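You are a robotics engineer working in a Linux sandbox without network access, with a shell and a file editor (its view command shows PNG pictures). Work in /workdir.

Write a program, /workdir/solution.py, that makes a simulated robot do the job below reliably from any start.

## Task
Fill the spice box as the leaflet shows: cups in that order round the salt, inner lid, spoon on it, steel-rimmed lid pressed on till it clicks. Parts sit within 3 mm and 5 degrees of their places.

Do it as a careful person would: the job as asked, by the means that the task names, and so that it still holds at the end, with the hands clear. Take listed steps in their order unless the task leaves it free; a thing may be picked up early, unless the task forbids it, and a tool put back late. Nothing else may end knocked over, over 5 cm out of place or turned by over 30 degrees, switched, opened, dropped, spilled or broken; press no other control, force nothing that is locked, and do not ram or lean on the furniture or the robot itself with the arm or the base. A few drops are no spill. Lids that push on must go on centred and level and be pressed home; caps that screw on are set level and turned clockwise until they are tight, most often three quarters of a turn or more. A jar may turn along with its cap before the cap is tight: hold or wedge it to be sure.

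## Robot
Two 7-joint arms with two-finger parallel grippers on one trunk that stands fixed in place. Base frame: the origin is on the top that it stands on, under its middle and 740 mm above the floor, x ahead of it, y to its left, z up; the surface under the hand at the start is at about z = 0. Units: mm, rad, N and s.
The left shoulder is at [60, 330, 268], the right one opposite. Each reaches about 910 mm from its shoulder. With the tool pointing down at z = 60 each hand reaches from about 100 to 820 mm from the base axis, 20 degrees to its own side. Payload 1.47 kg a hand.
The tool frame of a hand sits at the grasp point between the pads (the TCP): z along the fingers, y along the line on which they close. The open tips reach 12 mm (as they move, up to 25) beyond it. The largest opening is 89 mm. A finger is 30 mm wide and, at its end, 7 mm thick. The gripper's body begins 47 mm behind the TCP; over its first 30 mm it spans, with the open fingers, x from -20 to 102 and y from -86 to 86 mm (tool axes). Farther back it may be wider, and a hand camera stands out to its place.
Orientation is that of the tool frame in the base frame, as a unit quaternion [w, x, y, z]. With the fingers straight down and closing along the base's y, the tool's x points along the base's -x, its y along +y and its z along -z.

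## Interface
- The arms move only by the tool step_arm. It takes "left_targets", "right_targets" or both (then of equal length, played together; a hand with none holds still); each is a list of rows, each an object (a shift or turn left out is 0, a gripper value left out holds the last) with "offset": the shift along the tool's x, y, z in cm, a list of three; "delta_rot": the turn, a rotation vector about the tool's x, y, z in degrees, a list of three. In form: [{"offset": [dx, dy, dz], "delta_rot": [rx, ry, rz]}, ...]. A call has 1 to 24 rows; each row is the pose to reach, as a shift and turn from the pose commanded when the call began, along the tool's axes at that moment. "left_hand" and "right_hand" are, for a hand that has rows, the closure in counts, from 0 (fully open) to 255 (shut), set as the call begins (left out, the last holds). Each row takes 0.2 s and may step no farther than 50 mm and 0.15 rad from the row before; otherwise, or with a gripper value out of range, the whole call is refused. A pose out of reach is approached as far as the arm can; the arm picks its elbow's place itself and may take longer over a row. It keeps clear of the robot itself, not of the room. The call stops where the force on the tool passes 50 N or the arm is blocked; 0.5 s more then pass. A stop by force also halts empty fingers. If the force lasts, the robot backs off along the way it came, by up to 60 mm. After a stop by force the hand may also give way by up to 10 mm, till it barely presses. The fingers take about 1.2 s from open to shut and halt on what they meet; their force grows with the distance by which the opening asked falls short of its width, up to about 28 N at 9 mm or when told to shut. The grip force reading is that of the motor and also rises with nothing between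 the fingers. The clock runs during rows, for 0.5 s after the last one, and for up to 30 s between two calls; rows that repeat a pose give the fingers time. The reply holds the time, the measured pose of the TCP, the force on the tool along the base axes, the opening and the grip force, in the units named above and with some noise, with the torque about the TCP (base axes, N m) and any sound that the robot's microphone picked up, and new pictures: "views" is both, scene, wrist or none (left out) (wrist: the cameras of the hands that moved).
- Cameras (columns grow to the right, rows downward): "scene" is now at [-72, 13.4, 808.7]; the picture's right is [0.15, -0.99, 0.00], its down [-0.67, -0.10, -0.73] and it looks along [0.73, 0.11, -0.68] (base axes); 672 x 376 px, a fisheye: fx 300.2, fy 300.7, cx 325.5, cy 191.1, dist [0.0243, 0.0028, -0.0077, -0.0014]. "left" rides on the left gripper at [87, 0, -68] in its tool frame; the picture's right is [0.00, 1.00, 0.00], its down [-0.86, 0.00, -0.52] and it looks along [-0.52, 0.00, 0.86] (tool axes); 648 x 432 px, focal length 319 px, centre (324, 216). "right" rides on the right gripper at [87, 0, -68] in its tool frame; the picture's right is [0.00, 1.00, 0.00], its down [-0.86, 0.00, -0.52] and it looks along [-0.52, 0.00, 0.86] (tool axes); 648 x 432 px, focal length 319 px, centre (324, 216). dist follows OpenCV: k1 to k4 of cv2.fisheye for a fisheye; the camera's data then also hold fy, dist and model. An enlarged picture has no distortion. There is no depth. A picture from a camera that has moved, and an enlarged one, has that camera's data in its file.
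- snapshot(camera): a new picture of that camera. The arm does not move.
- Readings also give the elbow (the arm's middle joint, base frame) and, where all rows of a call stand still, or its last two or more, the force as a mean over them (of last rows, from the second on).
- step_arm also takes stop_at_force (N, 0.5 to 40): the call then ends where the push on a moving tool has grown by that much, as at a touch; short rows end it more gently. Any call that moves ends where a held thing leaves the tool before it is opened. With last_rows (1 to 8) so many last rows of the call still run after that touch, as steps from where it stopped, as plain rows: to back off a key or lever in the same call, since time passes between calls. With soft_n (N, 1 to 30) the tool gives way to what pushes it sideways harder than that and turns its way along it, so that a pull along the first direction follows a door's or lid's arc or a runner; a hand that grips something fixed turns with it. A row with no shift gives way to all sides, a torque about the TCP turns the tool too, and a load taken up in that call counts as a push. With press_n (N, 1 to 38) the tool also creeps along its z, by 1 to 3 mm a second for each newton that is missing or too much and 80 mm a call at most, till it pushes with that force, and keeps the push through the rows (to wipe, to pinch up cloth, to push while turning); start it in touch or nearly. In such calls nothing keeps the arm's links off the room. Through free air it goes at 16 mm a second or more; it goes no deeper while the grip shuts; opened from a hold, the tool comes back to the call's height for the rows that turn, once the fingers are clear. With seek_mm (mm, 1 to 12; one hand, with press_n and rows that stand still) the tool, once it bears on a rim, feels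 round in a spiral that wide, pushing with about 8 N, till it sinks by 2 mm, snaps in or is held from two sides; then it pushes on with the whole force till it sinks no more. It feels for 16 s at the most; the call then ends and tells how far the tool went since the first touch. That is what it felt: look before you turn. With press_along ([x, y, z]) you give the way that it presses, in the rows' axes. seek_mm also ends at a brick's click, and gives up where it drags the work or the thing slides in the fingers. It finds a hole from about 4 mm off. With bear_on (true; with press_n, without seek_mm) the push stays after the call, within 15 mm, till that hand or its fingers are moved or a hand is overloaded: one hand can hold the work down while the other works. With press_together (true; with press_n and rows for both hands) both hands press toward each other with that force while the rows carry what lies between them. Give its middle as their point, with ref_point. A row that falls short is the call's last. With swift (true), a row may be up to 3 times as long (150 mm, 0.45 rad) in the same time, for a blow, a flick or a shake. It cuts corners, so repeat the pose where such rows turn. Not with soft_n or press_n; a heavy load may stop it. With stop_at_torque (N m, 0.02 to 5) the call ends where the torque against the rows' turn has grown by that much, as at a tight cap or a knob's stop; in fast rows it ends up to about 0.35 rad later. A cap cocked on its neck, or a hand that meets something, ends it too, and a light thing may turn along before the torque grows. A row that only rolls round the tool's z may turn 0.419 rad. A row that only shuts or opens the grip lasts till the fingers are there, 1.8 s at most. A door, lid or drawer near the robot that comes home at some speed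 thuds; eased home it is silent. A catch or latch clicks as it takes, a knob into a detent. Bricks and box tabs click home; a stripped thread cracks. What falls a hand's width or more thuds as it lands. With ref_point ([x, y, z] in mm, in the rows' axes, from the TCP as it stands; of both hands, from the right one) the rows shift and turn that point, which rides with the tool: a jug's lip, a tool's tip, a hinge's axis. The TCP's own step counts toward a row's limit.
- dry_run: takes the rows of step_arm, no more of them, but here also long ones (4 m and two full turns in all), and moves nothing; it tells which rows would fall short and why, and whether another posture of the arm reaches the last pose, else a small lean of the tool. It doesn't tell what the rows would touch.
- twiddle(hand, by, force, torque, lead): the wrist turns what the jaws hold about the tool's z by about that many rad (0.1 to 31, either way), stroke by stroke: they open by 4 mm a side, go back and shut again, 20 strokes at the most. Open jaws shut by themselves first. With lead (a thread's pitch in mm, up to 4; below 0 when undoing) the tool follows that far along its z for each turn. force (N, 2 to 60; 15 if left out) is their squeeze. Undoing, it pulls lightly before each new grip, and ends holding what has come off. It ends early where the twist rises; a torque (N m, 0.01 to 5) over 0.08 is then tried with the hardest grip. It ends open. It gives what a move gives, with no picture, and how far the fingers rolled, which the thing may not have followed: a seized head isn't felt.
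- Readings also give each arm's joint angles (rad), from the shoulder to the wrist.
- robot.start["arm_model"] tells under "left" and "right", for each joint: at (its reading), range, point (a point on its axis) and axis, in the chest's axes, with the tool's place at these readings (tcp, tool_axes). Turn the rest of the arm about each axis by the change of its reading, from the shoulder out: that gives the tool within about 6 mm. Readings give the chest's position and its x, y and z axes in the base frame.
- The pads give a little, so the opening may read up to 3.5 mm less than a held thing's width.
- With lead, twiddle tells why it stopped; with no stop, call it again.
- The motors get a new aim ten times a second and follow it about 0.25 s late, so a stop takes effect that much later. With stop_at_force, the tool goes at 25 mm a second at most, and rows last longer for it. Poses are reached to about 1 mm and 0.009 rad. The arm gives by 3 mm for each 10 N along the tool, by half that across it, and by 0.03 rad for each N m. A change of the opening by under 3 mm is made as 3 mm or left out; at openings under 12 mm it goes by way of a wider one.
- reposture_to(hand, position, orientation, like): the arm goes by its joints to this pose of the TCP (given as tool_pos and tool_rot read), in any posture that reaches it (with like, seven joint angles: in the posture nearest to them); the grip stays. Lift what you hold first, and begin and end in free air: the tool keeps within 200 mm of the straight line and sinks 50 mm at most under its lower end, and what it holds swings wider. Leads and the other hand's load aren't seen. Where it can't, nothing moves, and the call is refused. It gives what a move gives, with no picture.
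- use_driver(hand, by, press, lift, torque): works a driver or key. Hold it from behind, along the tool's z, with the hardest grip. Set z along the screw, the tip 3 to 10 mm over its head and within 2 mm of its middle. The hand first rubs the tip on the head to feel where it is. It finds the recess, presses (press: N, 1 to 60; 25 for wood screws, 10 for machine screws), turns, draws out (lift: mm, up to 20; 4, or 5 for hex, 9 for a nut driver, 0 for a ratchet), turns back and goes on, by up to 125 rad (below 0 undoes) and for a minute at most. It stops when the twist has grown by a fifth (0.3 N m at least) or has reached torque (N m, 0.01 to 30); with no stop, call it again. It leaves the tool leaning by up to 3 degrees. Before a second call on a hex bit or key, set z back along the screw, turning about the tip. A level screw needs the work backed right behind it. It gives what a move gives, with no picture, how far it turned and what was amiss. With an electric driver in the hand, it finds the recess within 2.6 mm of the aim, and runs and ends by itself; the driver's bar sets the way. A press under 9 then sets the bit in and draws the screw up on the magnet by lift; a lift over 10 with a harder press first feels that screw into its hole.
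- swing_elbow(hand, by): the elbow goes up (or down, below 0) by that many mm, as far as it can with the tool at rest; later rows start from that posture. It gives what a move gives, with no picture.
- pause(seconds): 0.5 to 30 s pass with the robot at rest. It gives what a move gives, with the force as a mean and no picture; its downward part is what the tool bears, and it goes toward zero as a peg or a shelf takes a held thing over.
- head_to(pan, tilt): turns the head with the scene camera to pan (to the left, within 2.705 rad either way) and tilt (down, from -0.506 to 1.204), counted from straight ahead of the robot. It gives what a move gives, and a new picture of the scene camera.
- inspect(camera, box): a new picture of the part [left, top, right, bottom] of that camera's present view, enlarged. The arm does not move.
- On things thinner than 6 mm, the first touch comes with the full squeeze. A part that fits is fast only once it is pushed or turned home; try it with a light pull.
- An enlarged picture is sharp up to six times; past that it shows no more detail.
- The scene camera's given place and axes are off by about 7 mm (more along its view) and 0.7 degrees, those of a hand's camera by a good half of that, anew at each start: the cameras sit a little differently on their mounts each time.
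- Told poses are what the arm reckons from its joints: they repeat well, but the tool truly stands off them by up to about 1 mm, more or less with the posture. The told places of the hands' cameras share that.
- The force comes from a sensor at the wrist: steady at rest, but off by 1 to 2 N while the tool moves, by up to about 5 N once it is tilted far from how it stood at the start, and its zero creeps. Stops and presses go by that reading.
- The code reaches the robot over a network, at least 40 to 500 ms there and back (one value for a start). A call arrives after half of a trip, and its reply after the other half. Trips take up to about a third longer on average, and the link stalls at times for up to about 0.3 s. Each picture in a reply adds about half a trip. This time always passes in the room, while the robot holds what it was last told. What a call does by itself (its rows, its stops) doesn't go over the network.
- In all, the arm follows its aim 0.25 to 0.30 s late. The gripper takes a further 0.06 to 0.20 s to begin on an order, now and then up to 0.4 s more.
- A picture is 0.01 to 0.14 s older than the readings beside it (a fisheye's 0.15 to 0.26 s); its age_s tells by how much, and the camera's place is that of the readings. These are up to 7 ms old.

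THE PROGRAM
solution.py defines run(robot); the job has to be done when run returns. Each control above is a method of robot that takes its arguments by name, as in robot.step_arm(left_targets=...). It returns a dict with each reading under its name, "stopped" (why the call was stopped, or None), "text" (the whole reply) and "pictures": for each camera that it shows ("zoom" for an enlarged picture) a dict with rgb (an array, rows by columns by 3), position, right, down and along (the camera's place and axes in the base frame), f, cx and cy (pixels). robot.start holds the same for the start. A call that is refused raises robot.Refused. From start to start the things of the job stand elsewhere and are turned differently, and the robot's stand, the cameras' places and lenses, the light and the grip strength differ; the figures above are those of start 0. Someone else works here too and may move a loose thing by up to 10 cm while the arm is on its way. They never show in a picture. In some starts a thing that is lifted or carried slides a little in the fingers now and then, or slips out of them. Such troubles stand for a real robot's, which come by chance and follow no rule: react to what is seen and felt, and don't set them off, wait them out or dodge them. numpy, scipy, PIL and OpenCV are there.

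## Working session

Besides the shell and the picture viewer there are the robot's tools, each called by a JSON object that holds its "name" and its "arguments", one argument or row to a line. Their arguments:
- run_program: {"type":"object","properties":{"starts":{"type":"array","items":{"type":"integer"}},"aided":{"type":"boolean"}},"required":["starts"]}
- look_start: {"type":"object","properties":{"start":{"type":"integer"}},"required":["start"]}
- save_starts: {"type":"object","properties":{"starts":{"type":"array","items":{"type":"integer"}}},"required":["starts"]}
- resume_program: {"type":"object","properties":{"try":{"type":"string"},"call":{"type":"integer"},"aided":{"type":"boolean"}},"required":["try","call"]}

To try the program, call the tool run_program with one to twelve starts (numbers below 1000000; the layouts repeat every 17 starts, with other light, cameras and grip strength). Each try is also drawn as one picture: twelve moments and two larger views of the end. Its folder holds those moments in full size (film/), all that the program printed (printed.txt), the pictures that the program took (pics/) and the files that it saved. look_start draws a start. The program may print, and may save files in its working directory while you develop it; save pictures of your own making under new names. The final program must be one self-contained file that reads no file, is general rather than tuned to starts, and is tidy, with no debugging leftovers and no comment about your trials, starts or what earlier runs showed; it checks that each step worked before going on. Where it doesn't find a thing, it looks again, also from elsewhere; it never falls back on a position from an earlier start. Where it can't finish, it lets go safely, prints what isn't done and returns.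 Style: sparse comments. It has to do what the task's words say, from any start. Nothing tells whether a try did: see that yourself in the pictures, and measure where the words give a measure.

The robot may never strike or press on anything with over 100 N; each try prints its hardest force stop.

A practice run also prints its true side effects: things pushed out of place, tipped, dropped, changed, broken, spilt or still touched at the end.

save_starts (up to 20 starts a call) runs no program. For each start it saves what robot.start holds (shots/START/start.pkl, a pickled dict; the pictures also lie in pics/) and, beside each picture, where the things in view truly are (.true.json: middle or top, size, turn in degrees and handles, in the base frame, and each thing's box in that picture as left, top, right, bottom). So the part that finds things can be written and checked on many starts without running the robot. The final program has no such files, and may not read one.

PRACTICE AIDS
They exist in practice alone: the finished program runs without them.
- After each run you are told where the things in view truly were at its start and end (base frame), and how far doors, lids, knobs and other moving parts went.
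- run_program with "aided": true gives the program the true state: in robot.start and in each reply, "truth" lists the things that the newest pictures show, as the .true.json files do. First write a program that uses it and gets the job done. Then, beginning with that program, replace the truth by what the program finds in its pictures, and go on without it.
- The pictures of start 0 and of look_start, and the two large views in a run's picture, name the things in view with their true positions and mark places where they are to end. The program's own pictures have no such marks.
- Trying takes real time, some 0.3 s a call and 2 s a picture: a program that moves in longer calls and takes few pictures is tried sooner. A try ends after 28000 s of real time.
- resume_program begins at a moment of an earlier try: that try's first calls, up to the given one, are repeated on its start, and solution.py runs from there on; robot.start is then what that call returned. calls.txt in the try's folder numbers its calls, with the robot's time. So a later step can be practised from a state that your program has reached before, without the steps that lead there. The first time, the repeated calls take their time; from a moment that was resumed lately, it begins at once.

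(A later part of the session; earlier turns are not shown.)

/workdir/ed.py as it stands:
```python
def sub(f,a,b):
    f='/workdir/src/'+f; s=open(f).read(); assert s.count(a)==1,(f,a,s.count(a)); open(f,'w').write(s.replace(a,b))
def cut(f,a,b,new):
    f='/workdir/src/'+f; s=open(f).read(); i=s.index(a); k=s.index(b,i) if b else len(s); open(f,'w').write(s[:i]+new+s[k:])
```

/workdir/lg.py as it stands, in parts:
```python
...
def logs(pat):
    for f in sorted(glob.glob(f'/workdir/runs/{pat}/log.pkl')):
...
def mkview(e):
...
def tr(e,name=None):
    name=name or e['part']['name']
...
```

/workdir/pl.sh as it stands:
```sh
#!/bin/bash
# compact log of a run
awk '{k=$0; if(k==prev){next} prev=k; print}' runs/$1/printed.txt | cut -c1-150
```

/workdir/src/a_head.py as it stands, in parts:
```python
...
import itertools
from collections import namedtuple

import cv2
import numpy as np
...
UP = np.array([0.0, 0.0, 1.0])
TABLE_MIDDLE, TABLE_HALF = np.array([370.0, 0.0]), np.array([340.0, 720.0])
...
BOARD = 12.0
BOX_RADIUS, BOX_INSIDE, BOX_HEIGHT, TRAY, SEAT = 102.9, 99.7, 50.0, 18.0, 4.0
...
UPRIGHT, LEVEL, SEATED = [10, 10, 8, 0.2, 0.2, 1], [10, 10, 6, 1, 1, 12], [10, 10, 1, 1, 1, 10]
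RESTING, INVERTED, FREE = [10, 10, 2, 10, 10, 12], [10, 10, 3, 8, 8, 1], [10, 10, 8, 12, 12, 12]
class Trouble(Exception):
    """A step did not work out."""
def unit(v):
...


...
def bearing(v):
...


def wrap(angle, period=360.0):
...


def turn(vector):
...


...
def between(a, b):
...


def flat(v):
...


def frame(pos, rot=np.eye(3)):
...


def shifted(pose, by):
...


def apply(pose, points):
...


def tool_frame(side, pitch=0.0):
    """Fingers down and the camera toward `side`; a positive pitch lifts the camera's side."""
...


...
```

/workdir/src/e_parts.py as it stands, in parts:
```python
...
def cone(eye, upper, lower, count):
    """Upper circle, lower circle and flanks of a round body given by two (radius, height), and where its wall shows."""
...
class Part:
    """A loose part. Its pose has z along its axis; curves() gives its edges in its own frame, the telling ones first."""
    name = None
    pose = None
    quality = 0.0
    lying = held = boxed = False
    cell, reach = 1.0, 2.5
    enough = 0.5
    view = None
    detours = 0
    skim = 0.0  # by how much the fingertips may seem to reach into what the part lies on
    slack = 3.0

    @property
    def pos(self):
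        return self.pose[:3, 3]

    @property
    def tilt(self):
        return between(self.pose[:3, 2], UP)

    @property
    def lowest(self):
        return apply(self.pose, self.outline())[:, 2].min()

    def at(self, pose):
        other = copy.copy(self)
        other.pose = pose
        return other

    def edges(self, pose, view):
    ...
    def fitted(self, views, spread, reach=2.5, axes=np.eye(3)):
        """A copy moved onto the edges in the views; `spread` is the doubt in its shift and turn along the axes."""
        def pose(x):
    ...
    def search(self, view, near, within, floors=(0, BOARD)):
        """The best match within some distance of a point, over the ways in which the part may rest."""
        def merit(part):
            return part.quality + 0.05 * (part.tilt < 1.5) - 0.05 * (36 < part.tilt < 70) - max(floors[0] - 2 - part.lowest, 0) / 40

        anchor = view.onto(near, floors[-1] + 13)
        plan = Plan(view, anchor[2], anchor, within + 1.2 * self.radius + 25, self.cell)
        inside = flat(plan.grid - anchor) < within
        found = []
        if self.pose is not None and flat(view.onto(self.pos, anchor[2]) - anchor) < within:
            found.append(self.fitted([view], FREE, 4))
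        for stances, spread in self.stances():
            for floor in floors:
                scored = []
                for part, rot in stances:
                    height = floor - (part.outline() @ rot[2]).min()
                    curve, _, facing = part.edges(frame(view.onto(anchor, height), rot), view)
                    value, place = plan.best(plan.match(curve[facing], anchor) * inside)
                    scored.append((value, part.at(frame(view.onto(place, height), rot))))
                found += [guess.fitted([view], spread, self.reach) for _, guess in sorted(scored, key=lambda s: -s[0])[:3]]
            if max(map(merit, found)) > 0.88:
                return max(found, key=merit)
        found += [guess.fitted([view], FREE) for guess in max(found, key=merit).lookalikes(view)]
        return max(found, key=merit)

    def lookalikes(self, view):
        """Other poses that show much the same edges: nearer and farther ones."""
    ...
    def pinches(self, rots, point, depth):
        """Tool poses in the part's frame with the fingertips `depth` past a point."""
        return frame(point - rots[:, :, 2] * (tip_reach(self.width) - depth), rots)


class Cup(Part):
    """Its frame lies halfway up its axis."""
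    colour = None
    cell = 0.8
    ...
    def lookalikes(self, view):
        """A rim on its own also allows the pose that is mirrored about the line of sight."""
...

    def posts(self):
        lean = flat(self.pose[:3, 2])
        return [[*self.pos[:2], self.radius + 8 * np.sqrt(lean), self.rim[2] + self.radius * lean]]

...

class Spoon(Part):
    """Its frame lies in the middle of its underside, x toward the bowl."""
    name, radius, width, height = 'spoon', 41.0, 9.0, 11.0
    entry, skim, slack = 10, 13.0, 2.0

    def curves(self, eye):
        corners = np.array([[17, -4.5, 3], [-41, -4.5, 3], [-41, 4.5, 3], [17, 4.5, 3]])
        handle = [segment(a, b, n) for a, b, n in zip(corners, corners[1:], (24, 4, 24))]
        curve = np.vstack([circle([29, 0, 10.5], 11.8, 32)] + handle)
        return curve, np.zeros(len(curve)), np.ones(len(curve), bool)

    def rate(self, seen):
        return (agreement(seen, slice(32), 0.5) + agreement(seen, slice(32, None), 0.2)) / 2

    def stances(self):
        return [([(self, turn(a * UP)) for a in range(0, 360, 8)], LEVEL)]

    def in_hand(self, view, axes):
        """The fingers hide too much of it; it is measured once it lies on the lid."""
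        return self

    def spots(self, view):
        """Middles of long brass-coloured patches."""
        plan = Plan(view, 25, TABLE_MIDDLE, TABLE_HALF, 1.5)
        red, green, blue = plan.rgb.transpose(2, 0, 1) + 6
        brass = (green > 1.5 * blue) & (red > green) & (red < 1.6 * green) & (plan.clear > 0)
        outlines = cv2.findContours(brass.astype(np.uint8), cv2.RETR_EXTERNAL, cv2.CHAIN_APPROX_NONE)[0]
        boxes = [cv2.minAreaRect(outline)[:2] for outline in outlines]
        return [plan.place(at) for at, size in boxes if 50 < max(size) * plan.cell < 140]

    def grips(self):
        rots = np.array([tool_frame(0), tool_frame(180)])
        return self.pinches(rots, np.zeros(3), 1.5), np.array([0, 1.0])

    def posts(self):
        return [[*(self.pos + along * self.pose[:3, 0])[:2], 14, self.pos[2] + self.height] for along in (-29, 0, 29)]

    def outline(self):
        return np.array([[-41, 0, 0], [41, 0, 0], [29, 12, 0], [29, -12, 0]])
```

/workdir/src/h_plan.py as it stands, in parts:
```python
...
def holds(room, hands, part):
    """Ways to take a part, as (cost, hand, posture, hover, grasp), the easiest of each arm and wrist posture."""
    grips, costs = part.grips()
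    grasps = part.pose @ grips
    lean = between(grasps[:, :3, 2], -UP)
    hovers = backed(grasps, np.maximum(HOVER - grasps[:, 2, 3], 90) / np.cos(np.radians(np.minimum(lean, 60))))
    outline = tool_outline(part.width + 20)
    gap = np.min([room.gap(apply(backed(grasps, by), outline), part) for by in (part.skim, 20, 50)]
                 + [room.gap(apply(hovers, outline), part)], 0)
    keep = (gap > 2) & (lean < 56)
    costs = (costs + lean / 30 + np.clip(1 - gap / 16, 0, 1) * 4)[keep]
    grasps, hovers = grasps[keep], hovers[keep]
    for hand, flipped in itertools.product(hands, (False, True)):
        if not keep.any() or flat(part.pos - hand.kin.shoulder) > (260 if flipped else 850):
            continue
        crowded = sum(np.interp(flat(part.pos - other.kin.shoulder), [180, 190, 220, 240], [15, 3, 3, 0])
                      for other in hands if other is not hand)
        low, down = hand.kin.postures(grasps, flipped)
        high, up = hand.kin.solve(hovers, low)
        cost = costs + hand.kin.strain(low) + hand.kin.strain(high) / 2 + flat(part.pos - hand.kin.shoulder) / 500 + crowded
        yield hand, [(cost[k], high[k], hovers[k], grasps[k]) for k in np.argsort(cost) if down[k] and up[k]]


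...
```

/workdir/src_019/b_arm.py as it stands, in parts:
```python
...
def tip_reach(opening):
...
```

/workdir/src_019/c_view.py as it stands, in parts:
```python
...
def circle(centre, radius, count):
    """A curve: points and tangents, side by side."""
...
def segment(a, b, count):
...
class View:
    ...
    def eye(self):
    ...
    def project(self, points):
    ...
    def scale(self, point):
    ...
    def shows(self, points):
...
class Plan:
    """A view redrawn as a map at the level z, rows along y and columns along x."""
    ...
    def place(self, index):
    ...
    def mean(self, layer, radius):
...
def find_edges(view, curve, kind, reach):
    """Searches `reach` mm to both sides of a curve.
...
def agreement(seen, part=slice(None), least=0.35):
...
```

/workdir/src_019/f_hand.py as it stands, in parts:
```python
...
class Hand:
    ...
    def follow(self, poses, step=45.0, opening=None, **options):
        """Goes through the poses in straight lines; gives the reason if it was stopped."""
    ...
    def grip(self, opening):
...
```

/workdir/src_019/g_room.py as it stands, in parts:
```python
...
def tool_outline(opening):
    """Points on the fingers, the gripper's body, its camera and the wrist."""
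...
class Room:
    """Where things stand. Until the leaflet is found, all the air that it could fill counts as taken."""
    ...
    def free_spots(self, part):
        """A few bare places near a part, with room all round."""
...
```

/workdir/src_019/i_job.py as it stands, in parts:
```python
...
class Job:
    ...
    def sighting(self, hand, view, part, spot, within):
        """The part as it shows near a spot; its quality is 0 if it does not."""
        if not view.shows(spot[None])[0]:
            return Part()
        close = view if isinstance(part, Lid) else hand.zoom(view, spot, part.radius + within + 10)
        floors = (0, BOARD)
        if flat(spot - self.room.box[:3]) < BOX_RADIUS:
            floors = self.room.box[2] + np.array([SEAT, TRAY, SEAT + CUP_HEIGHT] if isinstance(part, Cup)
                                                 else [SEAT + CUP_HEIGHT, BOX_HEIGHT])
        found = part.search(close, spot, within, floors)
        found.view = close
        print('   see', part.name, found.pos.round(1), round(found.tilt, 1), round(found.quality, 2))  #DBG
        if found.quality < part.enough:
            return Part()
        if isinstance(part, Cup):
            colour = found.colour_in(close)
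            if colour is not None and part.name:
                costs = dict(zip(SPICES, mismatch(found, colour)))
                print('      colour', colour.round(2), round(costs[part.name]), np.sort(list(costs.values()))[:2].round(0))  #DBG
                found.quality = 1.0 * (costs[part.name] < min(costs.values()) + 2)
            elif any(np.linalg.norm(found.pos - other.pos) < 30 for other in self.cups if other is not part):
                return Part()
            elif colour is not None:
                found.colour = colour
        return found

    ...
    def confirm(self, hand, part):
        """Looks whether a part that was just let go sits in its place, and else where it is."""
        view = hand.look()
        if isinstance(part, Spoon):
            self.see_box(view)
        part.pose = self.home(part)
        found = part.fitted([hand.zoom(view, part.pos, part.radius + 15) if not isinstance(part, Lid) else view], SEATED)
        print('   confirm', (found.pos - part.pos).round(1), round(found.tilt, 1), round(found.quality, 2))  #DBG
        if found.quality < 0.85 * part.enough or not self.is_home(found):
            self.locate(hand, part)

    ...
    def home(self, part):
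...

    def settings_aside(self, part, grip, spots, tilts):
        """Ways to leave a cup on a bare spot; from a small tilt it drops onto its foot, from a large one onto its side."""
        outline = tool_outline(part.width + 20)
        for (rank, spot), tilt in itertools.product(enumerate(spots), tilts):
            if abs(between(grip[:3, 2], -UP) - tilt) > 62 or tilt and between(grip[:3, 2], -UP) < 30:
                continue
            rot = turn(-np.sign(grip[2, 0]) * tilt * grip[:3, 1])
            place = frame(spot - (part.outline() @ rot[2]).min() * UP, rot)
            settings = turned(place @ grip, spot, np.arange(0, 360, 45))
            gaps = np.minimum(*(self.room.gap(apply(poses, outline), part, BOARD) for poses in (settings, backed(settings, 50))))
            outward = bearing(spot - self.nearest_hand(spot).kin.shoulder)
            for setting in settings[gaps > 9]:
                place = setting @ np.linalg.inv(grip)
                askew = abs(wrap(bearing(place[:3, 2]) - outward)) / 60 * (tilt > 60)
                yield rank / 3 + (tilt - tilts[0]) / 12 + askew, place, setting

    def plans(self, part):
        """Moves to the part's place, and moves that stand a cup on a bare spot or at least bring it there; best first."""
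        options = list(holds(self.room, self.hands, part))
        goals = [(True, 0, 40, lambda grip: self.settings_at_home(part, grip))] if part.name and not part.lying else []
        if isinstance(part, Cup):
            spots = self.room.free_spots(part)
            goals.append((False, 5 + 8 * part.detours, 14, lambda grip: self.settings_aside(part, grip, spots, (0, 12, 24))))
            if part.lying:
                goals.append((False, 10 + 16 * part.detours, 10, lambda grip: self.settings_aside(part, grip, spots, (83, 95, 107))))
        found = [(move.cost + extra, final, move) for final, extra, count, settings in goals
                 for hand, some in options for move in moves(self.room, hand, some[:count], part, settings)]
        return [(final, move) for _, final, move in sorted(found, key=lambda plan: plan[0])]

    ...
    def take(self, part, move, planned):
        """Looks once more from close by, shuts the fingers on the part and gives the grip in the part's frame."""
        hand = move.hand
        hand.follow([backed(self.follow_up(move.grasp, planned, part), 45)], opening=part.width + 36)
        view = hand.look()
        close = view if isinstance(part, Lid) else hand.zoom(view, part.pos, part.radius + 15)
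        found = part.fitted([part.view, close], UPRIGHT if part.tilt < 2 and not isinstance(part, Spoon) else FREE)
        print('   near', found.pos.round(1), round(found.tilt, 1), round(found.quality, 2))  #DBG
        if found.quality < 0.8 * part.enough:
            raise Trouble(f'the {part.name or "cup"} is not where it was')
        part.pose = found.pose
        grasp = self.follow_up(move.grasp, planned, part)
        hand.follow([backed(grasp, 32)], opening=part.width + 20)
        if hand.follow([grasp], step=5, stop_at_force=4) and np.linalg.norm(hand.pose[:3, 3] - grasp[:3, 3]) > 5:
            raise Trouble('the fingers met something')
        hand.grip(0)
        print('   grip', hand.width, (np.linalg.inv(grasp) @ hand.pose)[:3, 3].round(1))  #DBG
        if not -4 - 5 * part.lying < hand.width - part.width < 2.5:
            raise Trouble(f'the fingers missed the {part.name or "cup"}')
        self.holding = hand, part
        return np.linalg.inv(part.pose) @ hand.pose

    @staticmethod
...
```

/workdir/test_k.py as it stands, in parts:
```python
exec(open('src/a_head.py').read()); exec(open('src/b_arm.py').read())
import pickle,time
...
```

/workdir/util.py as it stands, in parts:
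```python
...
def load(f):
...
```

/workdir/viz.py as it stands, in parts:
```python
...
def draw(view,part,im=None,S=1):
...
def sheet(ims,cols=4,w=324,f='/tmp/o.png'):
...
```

View /tmp/o.png

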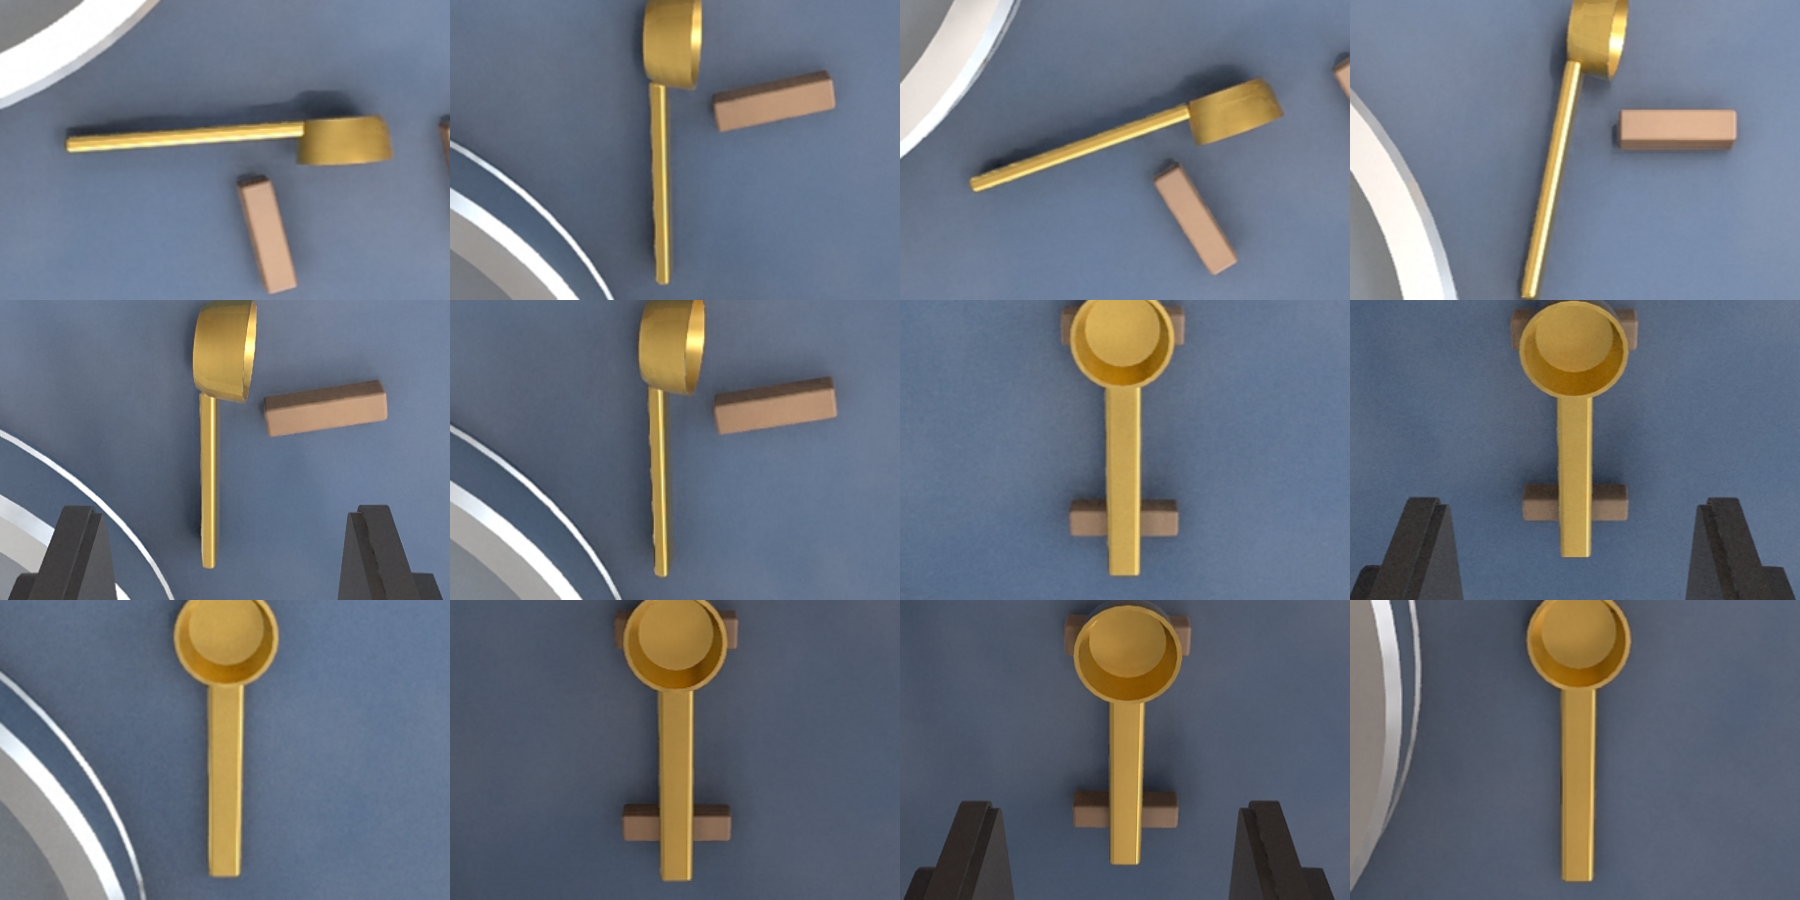

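```bash
cd /workdir && python3 - <<'E'
from ed import *
cut('e_parts.py',"class Spoon(Part):",None,'''class Spoon(Part):
    """Its frame lies in the middle of its underside, x toward the bowl."""
    name, radius, width, height = 'spoon', 41.0, 9.0, 11.0
    entry, skim, slack, raised = 10, 13.0, 2.0, 4.0
    bowl = np.array([29.0, 0, 0])

    def curves(self, eye):
        bowl, facing, _ = cone(eye - self.bowl, (SP[0], SP[1]), (SP[2], SP[3]), 32)
        bowl[:, :3] += self.bowl
        facing[:32] |= eye[2] > self.height
        facing[32:48] |= eye[2] < 0
        facing[32:48] &= bowl[32:48, 0] > 21
        out = unit(np.cross([1, 0, 0], eye))
        a, b = SP[4] * UP + np.outer([1, -1], SP[5] * out + [0, SP[6], SP[7]] * np.tanh(8 * out))
        tail, neck = np.array([[-41, 0, 0], [17, 0, 0]])
        handle = [segment(a + neck, a + tail, 24), segment(a + tail, b + tail, 4), segment(b + tail, b + neck, 24)]
        return np.vstack([bowl] + handle), np.zeros(116), np.r_[facing, np.ones(52, bool)]

    def rate(self, seen):
        return (agreement(seen, slice(64), 0.3) + agreement(seen, slice(64, None), 0.2)) / 2

    def stances(self):
        groups = (([np.eye(3)], LEVEL), ([turn([0, -6, 0]) @ turn([roll, 0, 0]) for roll in (82, -82, 180)], RESTING))
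        return [([(self, turn(a * UP) @ rot) for rot in rots for a in range(0, 360, 8)], spread) for rots, spread in groups]

    def in_hand(self, view, axes):
        """The fingers hide too much of it; it is measured once it lies on the lid."""
        return self

    def spots(self, view):
        """Middles of long brass-coloured patches."""
        plan = Plan(view, 25, TABLE_MIDDLE, TABLE_HALF, 1.5)
        red, green, blue = plan.rgb.transpose(2, 0, 1) + 6
        brass = (green > 1.5 * blue) & (red > green) & (red < 1.6 * green) & (plan.clear > 0)
        outlines = cv2.findContours(brass.astype(np.uint8), cv2.RETR_EXTERNAL, cv2.CHAIN_APPROX_NONE)[0]
        boxes = [cv2.minAreaRect(outline)[:2] for outline in outlines]
        return [plan.place(at) for at, size in boxes if 50 < max(size) * plan.cell < 140]

    def grips(self):
        """By the handle's edges; one that lies on its side by the bowl."""
        rots = np.array([tool_frame(0), tool_frame(180)])
        if self.inverted:
            grips = [self.pinches(turn([0, pitch, 0]) @ rots, [-8, 0, -3], 0) for pitch in (132, 126)]
        elif self.lying:
            roll = -90 * np.sign(self.pose[2, 1])
            grips = [self.pinches(turn([roll, 0, 0]) @ rots, self.bowl + [x, 0, self.height / 2], 2) for x in (3, 11)]
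        else:
            grips = [self.pinches(rots, [x, 0, 0], depth) for x, depth in ((0, 1.5), (-14, 0.5), (-28, 0.5))]
        return np.concatenate(grips), np.ravel([[2 * k, 2 * k + 1] for k in range(len(grips))])

    def asides(self):
        return [(0, 4, (72, 80) if self.inverted else (50, 58))] * self.lying

    def posts(self):
        return [[x, y, 14, z + self.height] for x, y, z in apply(self.pose, np.outer([-1, 0, 1], self.bowl))]

    def outline(self):
        return np.vstack([circle(self.bowl, 10.3, 8)[:, :3], circle(self.bowl + self.height * UP, 12, 8)[:, :3],
                          [[-41, -4.5, 0], [-41, 4.5, 0]]])


SP = np.array([11.8, 10.5, 10.3, 0.5, 2.0, 1.0, 3.5, 0.6])
''')
sub('e_parts.py',"height = floor - (part.outline() @ rot[2]).min()","height = floor + self.raised - (part.outline() @ rot[2]).min()")
sub('e_parts.py',"    lying = held = boxed = False","    held = boxed = False")
sub('e_parts.py',"    detours = 0\n","    detours, missed = 0, ()\n    raised = 0.0\n")
sub('e_parts.py','''    @property
    def lying(self):
        return self.pose[2, 2] < 0.5

    @property
    def inverted(self):
        return self.pose[2, 2] < -0.7

''','')
sub('e_parts.py','''    @property
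    def lowest(self):''','''    @property
    def lying(self):
        return bool(self.pose[2, 2] < 0.5)

    @property
    def inverted(self):
        return self.pose[2, 2] < -0.7

    @property
    def lowest(self):''')
sub('e_parts.py','''        return frame(point - rots[:, :, 2] * (tip_reach(self.width) - depth), rots)
''','''        return frame(point - rots[:, :, 2] * (tip_reach(self.width) - depth), rots)

    def asides(self):
        """How it may be left on a bare spot, as (cost, number of grips to try, tilts at which it is let go)."""
        return []
''')
sub('e_parts.py','''    def posts(self):
        lean = flat(self.pose[:3, 2])''','''    def asides(self):
        """From a small tilt it drops onto its foot, from a large one onto its side."""
        return [(5 + 8 * self.detours, 14, (0, 12, 24))] + [(10 + 16 * self.detours, 10, (83, 95, 107))] * self.lying

    def posts(self):
        lean = flat(self.pose[:3, 2])''')
cut('i_job.py',"    def settings_aside(","            place = frame(spot",'''    def settings_aside(self, part, grip, spots, tilts):
        """Ways to leave a part on a bare spot, tilted so that the hand leans less."""
        outline, along = tool_outline(part.width + 20), grip[:3, 2]
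        for (rank, spot), tilt in itertools.product(enumerate(spots), tilts):
            if abs(between(along, -UP) - tilt) > 62 or tilt and between(along, -UP) < 30:
                continue
            rot = turn(tilt * unit(np.cross(along, -UP)))
''')
cut('i_job.py',"    def plans(self, part):","        found = [(move.cost + extra",'''    def plans(self, part):
        """Moves to the part's place, and moves that right it on a bare spot or at least bring it there; best first."""
        options, spots = list(holds(self.room, self.hands, part)), self.room.free_spots(part)
        goals = [(False, extra, count, partial(self.settings_aside, part, spots=spots, tilts=tilts))
                 for extra, count, tilts in part.asides()]
        if part.name and not part.lying:
            goals.append((True, 0, 40, partial(self.settings_at_home, part)))
''')
sub('a_head.py',"from collections import namedtuple\n","from collections import namedtuple\nfrom functools import partial\n")
sub('h_plan.py','''    costs = (costs + lean''','''    for missed in part.missed:
        costs = costs + 5 * (flat(grasps[:, :3, 3] - missed[:3, 3]) < 7) * (abs(grasps[:, :3, 1] @ missed[:3, 1]) > 0.9)
    costs = (costs + lean''')
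cut('i_job.py',"        found = part.fitted([part.view, close]","        print('   near'",'''        spread = UPRIGHT if part.tilt < 2 and not isinstance(part, Spoon) else FREE
        guesses = [part] + part.lookalikes(part.view) * (spread is FREE)
        found = max((guess.fitted([part.view, close], spread) for guess in guesses), key=lambda guess: guess.quality)
''')
cut('i_job.py',"        if hand.follow([grasp], step=5","        self.holding = hand, part",'''        hand.follow([grasp], step=5, stop_at_force=4)
        arrived = np.linalg.norm(hand.pose[:3, 3] - grasp[:3, 3]) < 5
        if arrived:
            hand.grip(0)
        print('   grip', hand.width, (np.linalg.inv(grasp) @ hand.pose)[:3, 3].round(1))  #DBG
        if not -4 - 5 * part.lying < hand.width - part.width < 2.5:
            part.missed += (grasp,)
            raise Trouble(f'the fingers missed the {part.name or "cup"}' if arrived else 'the fingers met something')
''')
sub('i_job.py','''        floors = (0, BOARD)
        if flat(spot - self.room.box[:3]) < BOX_RADIUS:
''','''        floors, part.boxed = (0, BOARD), flat(spot - self.room.box[:3]) < BOX_RADIUS
        if part.boxed:
''')
sub('i_job.py',"        part.pose = self.home(part)\n        found = part.fitted([hand.zoom","        part.pose, part.boxed = self.home(part), True\n        found = part.fitted([hand.zoom")
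E
cat > t33.py <<'E'
from lg import *
import os
if not os.path.exists('spoons.pkl'):
  B=[]
  for r,L in list(logs('017_*'))+list(logs('018_*'))+list(logs('019_*')):
    seen=[]
    for e in L:
        if e['part'] and e['part']['name']=='spoon' and e['stack'][0]=='zoom' and tr(e):
            v=mkview(e); t=tr(e); c=np.array(t['centre'])
            if not v.shows(c[None])[0] or np.linalg.norm(v.project(c)-v.size/2)>30*v.scale(c) or any(np.linalg.norm(np.r_[v.eye,c]-s)<3 for s in seen): continue
            seen.append(np.r_[v.eye,c]); B.append((r,e,t))
  pickle.dump(B,open('spoons.pkl','wb'))
B=pickle.load(open('spoons.pkl','rb'))
def one(k):
    r,e,t=B[k]; v=mkview(e); c=np.array(t['centre']); box=e['box']
    floors=box[2]+np.array([38,50]) if flat(c-box[:3])<BOX_RADIUS else (0,BOARD)
    t0=time.time(); f=Spoon().search(v,c+[5,-4,0],24,floors); return f,time.time()-t0
if __name__=='__main__':
    from multiprocessing import Pool
    cv2.setNumThreads(1); ims=[]; G={}
    with Pool(2) as P: R=P.map(one,range(len(B)))
    for (r,e,t),(f,dt) in zip(B,R):
        err=f.pos+5.5*f.pose[:3,2]-t['centre']; kind=e['stack'][1]+('_box' if t['centre'][2]>50 else '')+('_side' if t['tilt']>30 else '')
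        G.setdefault(kind,[]).append(np.r_[err,wrap(bearing(f.pose[:3,0])-t['yaw']),f.tilt-t['tilt'],f.quality,dt])
        if len(G[kind])<5 or abs(f.tilt-t['tilt'])>15: ims.append(draw(mkview(e),f))
    for k,g in G.items(): print(k,len(g),'mean',np.mean(g,0),'sd',np.std(g,0),'minq',round(np.min(g,0)[5],2))
    sheet(ims[:24],6,320)
E
OMP_NUM_THREADS=1 python3 t33.py
```

```text
recognise 8 mean [ 0.24  1.29 -4.4   0.73  1.    0.89  0.75] sd [0.62 0.85 1.57 0.25 0.48 0.03 0.03] minq 0.84
take 23 mean [-0.    0.85 -2.19  0.24 16.21  0.87  1.44] sd [ 0.61  1.57  2.74  0.31 48.09  0.03  0.96] minq 0.84
confirm_box 18 mean [-0.13  0.32 -3.18  0.1   0.66  0.89  0.96] sd [0.7  1.36 3.19 0.44 0.96 0.03 0.61] minq 0.83
sighting 19 mean [ 0.33 -0.16 -1.96  0.38  0.75  0.9   0.73] sd [0.57 1.35 4.07 0.49 0.43 0.02 0.01] minq 0.87
sighting_side 10 mean [ 0.15 -1.57  1.33 -0.61  3.66  0.85  2.7 ] sd [0.67 1.04 4.45 0.63 1.5  0.07 0.07] minq 0.68
take_side 1 mean [ 0.65 -1.65  0.09 -1.06  6.25  0.83  2.7 ] sd [0. 0. 0. 0. 0. 0. 0.] minq 0.83
```

View /tmp/o.png

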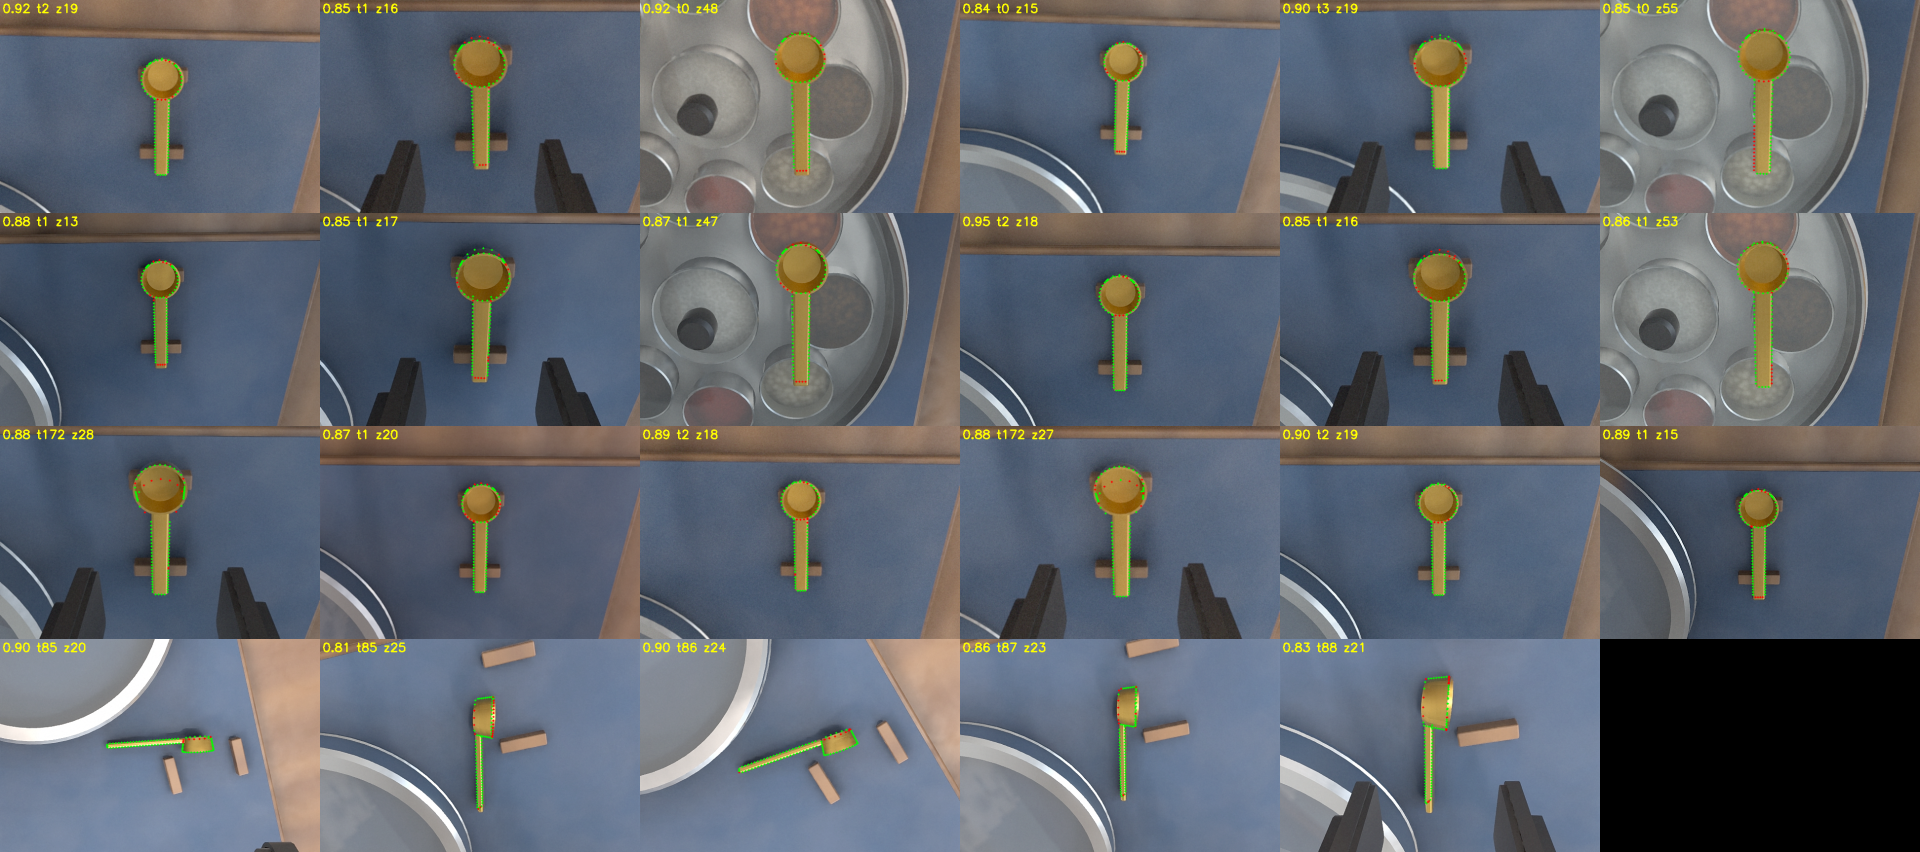

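```bash
cd /workdir && python3 - <<'E'
from ed import *
cut('e_parts.py',"        bowl, facing, _ = cone(eye - self.bowl","    def stances(self):\n        groups = (([np.eye(3)]",'''        bowl, facing, _ = cone(eye - self.bowl, (SP[0], SP[1]), (SP[2], SP[3]), 32)
        floor = circle(SP[9] * UP, SP[8], 16)
        through = floor[:, :3] + (eye - self.bowl - floor[:, :3]) * 10 / max(eye[2], 1)
        facing[:32] |= eye[2] > self.height
        facing[32:48] = (facing[32:48] | (eye[2] < 0)) & (bowl[32:48, 0] > -8)
        out = unit(np.cross([1, 0, 0], eye))
        a, b = SP[4] * UP + np.outer([1, -1], SP[5] * out + [0, SP[6], SP[7]] * np.tanh(8 * out))
        tail, neck = np.array([[SP[10], 0, 0], [17, 0, 0]])
        handle = [segment(a + neck, a + tail, 18), segment(a + tail, b + tail, 12), segment(b + tail, b + neck, 18)]
        curve = np.vstack([np.vstack([bowl, floor]) + np.r_[self.bowl, 0, 0, 0]] + handle)
        return curve, np.zeros(len(curve)), np.r_[facing, flat(through) < 10.3, np.ones(48, bool)]

    def rate(self, seen):
        return (agreement(seen, slice(80), 0.3) + agreement(seen, slice(80, None), 0.2)) / 2

''')
sub('e_parts.py',"SP = np.array([11.8, 10.5, 10.3, 0.5, 2.0, 1.0, 3.5, 0.6])","SP = np.array([11.8, 10.5, 10.3, 0.5, 2.0, 1.0, 3.5, 0.6, 8.8, 1.0, -41])")
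E
cat > t34.py <<'E'
from t33 import *
# joint fit of shape (SP) and per-view x,y,yaw with true z
sel=[(mkview(e),t) for r,e,t in B if np.linalg.norm(mkview(e).eye-t['centre'])<260]
print(len(sel))
P=[]
for v,t in sel:
    c=np.array(t['centre'])
    if t['tilt']>30:
        f=Spoon().search(v,c,20); f=f.at(shifted(f.pose,c-f.pos-5.5*f.pose[:3,2])).fitted([v],[2,2,.3,3,3,3])
    else:
        z={26:20,18:12}.get(c[2],53.0)
        f=Spoon().at(frame(np.r_[c[:2],z],turn(t['yaw']*UP))).fitted([v],[2,2,.01,.01,.01,2])
    P.append(f)
for it in range(4):
    S0=SP.copy(); J=[];Rr=[]
    for (v,t),f in zip(sel,P):
        curve,kind,facing=f.edges(f.pose,v); uv,n,good=find_edges(v,curve,kind,1.2 if it<2 else .8); n=n*(good&facing&v.shows(curve[:,:3]))[:,None]
        g=lambda:((v.project(f.edges(f.pose,v)[0][:,:3])-uv)*n).sum(1)
        now=g(); cols=[]
        for k in range(len(SP)): SP[k]+=.01; cols.append((g()-now)/.01); SP[k]-=.01
        w=(3 if t['tilt']>30 else 1)/np.sqrt(.06+now**2); J.append(np.array(cols).T*w[:,None]); Rr.append(now*w)
    J=np.vstack(J+[np.eye(len(SP))*8]); SP+=np.linalg.lstsq(J,-np.r_[np.concatenate(Rr),np.zeros(len(SP))],rcond=None)[0]
    P=[f.fitted([v],[2,2,.3,3,3,3] if t['tilt']>30 else [2,2,.01,.01,.01,2],1.5) for (v,t),f in zip(sel,P)]
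    print(SP,np.mean([f.quality for f in P]))
k=[i for i,(v,t) in enumerate(sel) if t['tilt']>30][:3]+[1,2,4,6,8]
ims=[]
for i in k:
    v=sel[i][0]; c=np.array(sel[i][1]['centre']); s=v.scale(c)*33
    ims.append(cv2.resize(cv2.getRectSubPix(draw(v,P[i]),(int(3*s),int(2*s)),tuple(map(float,v.project(c+12*P[i].pose[:3,0])))),(450,300)))
sheet(ims,4,450)
E
OMP_NUM_THREADS=1 python3 t34.py
```

```text
73
[ 11.8   10.5   10.3    0.34   1.97   1.12   3.34   0.52   8.84   1.13 -41.12] 0.7848476246077545
[ 11.79  10.5   10.28   0.17   1.95   1.18   3.25   0.48   8.87   1.18 -41.2 ] 0.7960732103580369
[ 11.77  10.48  10.25   0.02   1.95   1.16   3.26   0.53   8.87   1.24 -41.26] 0.8020957370776471
[ 11.75  10.46  10.23  -0.1    1.96   1.1    3.31   0.6    8.87   1.3  -41.3 ] 0.8105156201018994
```

View /tmp/o.png

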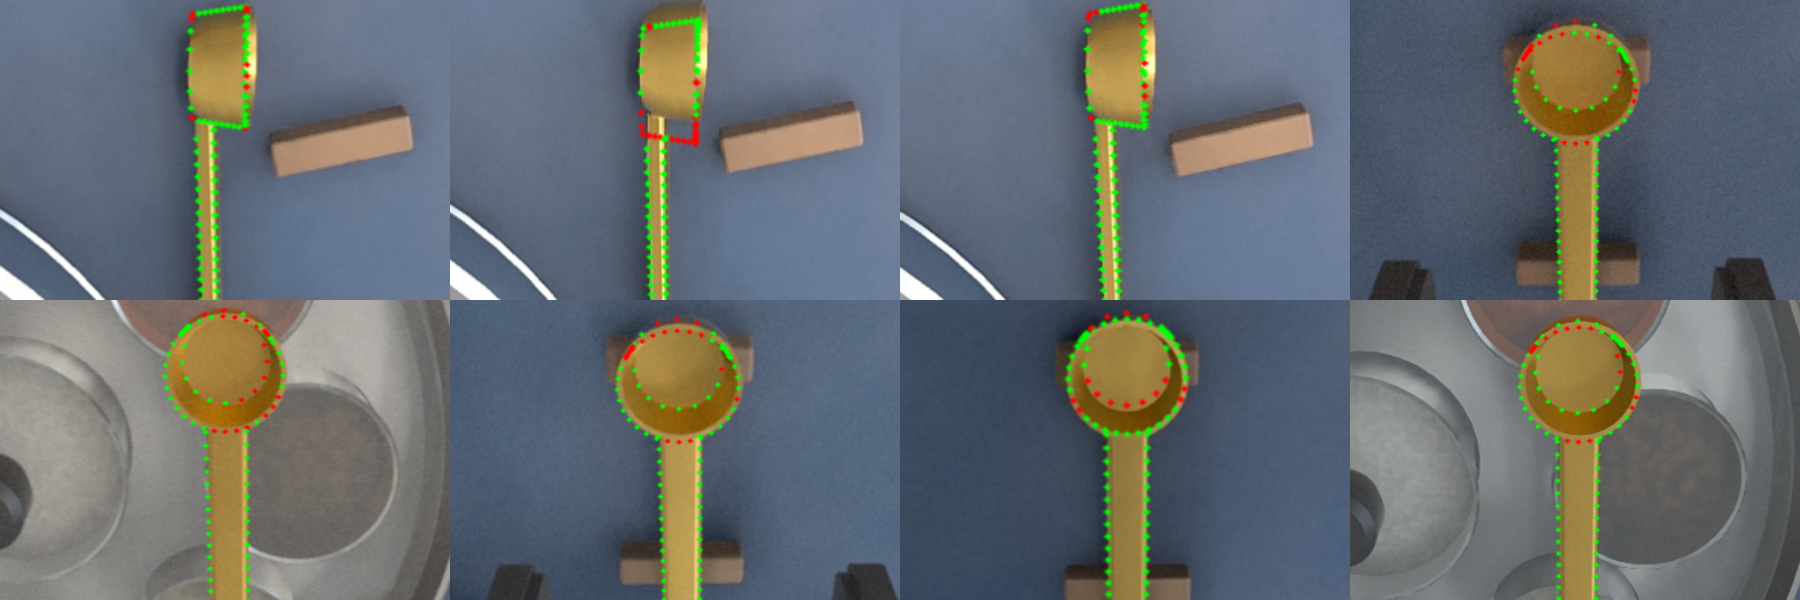

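```bash
cd /workdir && python3 - <<'E'
from ed import *
cut('e_parts.py',"        bowl, facing, _ = cone(eye - self.bowl","    def stances(self):\n        groups = (([np.eye(3)]",'''        """The outlines of the bowl and the handle, then the bowl's floor, which tells which side is up."""
        bowl, outside, _ = cone(eye - self.bowl, (11.8, 10.5), (10.0, 0.0), 32)
        outside[:48] ^= np.repeat([eye[2] > self.height, eye[2] < 0], [32, 16])
        outside[:48] &= bowl[:48, 0] > -9
        out = unit(np.cross([1, 0, 0], eye))
        a, b = 2 * UP + np.outer([1, -1], 1.1 * out + [0, 3.3, 0.6] * np.tanh(8 * out))
        tail, neck = np.array([[-41.3, 0, 0], [17, 0, 0]])
        handle = [segment(a + neck, a + tail, 18), segment(a + tail, b + tail, 12), segment(b + tail, b + neck, 18)]
        floor = circle(1.3 * UP, 8.9, 24) if eye[2] > 0 else circle(0, 10.0, 24)
        through = floor[:, :3] + (eye - self.bowl - floor[:, :3]) * 9 / max(eye[2], 1)
        sight = flat(through) < 10.3 if eye[2] > 0 else np.full(24, between(eye, -UP) < 60)
        shift = np.r_[self.bowl, 0, 0, 0]
        return np.vstack([bowl + shift, *handle, floor + shift]), np.zeros(136), np.r_[outside, np.ones(48, bool), sight]

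    def steering(self, count):
        return np.arange(count) < 112

    def rate(self, seen):
        return np.dot([0.4, 0.4, 0.2], [agreement(seen, slice(a, b), 0.25) for a, b in ((0, 64), (64, 112), (112, 136))])

''')
sub('e_parts.py','''

SP = np.array([11.8, 10.5, 10.3, 0.5, 2.0, 1.0, 3.5, 0.6, 8.8, 1.0, -41])
''','')
E
OMP_NUM_THREADS=1 python3 t33.py
```

```text
recognise 8 mean [ 0.22  0.85 -1.72  0.46  1.81  0.9   1.05] sd [0.55 0.65 0.51 0.33 1.66 0.02 0.71] minq 0.86
take 23 mean [ 0.07  0.97 -0.74  0.42  1.04  0.87  1.13] sd [0.62 1.12 1.56 0.35 0.74 0.03 0.79] minq 0.83
confirm_box 18 mean [-0.08  0.03 -0.45  0.05  0.94  0.9   0.77] sd [0.74 0.99 1.72 0.42 0.47 0.02 0.03] minq 0.85
sighting 19 mean [ 0.26 -0.09 -0.72  0.43  1.14  0.91  0.85] sd [0.58 0.94 1.7  0.43 0.77 0.03 0.46] minq 0.86
sighting_side 10 mean [ 1.15 -1.24  5.94 -0.62  3.1   0.71  2.77] sd [0.9  1.25 4.29 0.91 3.33 0.08 0.06] minq 0.56
take_side 1 mean [  2.09   2.88 -10.5   -1.15   4.48   0.67   2.68] sd [0. 0. 0. 0. 0. 0. 0.] minq 0.67
```

```bash
cd /workdir && cat > t35.py <<'E'
from t33 import *
E=[]
for r,e,t in B:
    if e['stack'][1]!='confirm': continue
    j=Job.__new__(Job); j.room=Room([]); j.room.box=e['box']; p=Spoon(); p.pose=j.home(p)
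    f=p.fitted([mkview(e)],SEATED); E.append(np.r_[(f.pos-t['centre'])[:2],(f.pos-p.pos),f.quality])
E=np.array(E); print(E.mean(0),E.std(0),abs(E).max(0))
E
python3 t35.py; cat t11.py; ./pl.sh 019_start129 | tail -32 | head -14
```

```text
[-0.09  0.29 -0.05 -0.3  -0.32  0.87] [0.73 0.81 0.75 0.73 0.23 0.04] [1.55 1.84 1.55 1.64 0.68 0.93]
from t10 import *
for a in sys.argv[1:]:
    s,n=a.split(':'); j=setup(int(s)); P={p.name:p for p in j.room.parts}
    for m in j.steps():
        if m.startswith(n): break
        if m in P: P[m].pose=j.home(P[m]); j.placed.append(P[m])
    p=P[m]; print('=====',s,m,p.pos,round(p.tilt),p.pose[:3,2])
    grips,costs=p.grips(); grasps=p.pose@grips; lean=between(grasps[:,:3,2],-UP)
    print('leans<56',(lean<56).sum(),len(lean))
    if p.lying:
        for g,l in zip(grasps,lean):
            if l<56: print('   ',g[:3,3],g[:3,2],g[:3,0],round(l),j.room.gap(apply(g,tool_outline(p.width+20)),p).round(1))
    for hand,opts in holds(j.room,j.hands,p):
        print(hand.name,len(opts))
        for c,q,h,g in opts[:4]: print('   ',round(c,1),q.round(1),'side',round(float(wrap(side_of(g)-bearing(p.pos-hand.kin.shoulder)))),'lean',round(between(g[:3,2],-UP)),'vs cup',round(between(g[:3,2],-p.pose[:3,2])))
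        mv=moves(j.room,hand,opts[:40],p,lambda g:j.settings_at_home(p,g))
        print('  direct',len(mv),[round(x.cost,1) for x in mv[:3]], 'settings',sum(len(list(j.settings_at_home(p,np.linalg.inv(p.pose)@o[3]))) for o in opts[:40]))
        sp=j.room.free_spots(p)
        mv=moves(j.room,hand,opts[:14],p,lambda g:j.settings_aside(p,g,sp,True))
        print('  aside',len(mv),[round(x.cost,1) for x in mv[:3]],len(sp),'settings',sum(len(list(j.settings_aside(p,np.linalg.inv(p.pose)@o[3],sp,True))) for o in opts[:14]))
   near [ 180.4 -230.6   16.4] 1.1 0.85
   grip 43.3 [0.2 0.1 0.3]
   in hand [-0.9  0.8  0.3] 0.2 0.77
   box 0.66 [340.34 -49.97  11.72   0.03]
   down -0.2 0.0 True [0.4 0.8] [-0.4, 0.2, 0.4]
   confirm [ 0.6  0.6 -0.2] 1.1 0.75
DONE urad dal 193.9 [0. 0. 0.]
 plan chilli powder True left 1.2 side 75 lean 0 [ 1.2 -0.4 -0.   2.6  0.   0.9  2.5]
   see chilli powder [173.9  22.   17.5] 0.1 0.92
      colour [ 0.94  0.12  3.8  -4.2 ] 1 [  1. 122.]
   near [173.6  22.3  18.3] 0.1 0.84
   grip 42.2 [-0.1  0.   0.1]
INJECT chilli powder 3 214.7
Trying again: injected slip
```

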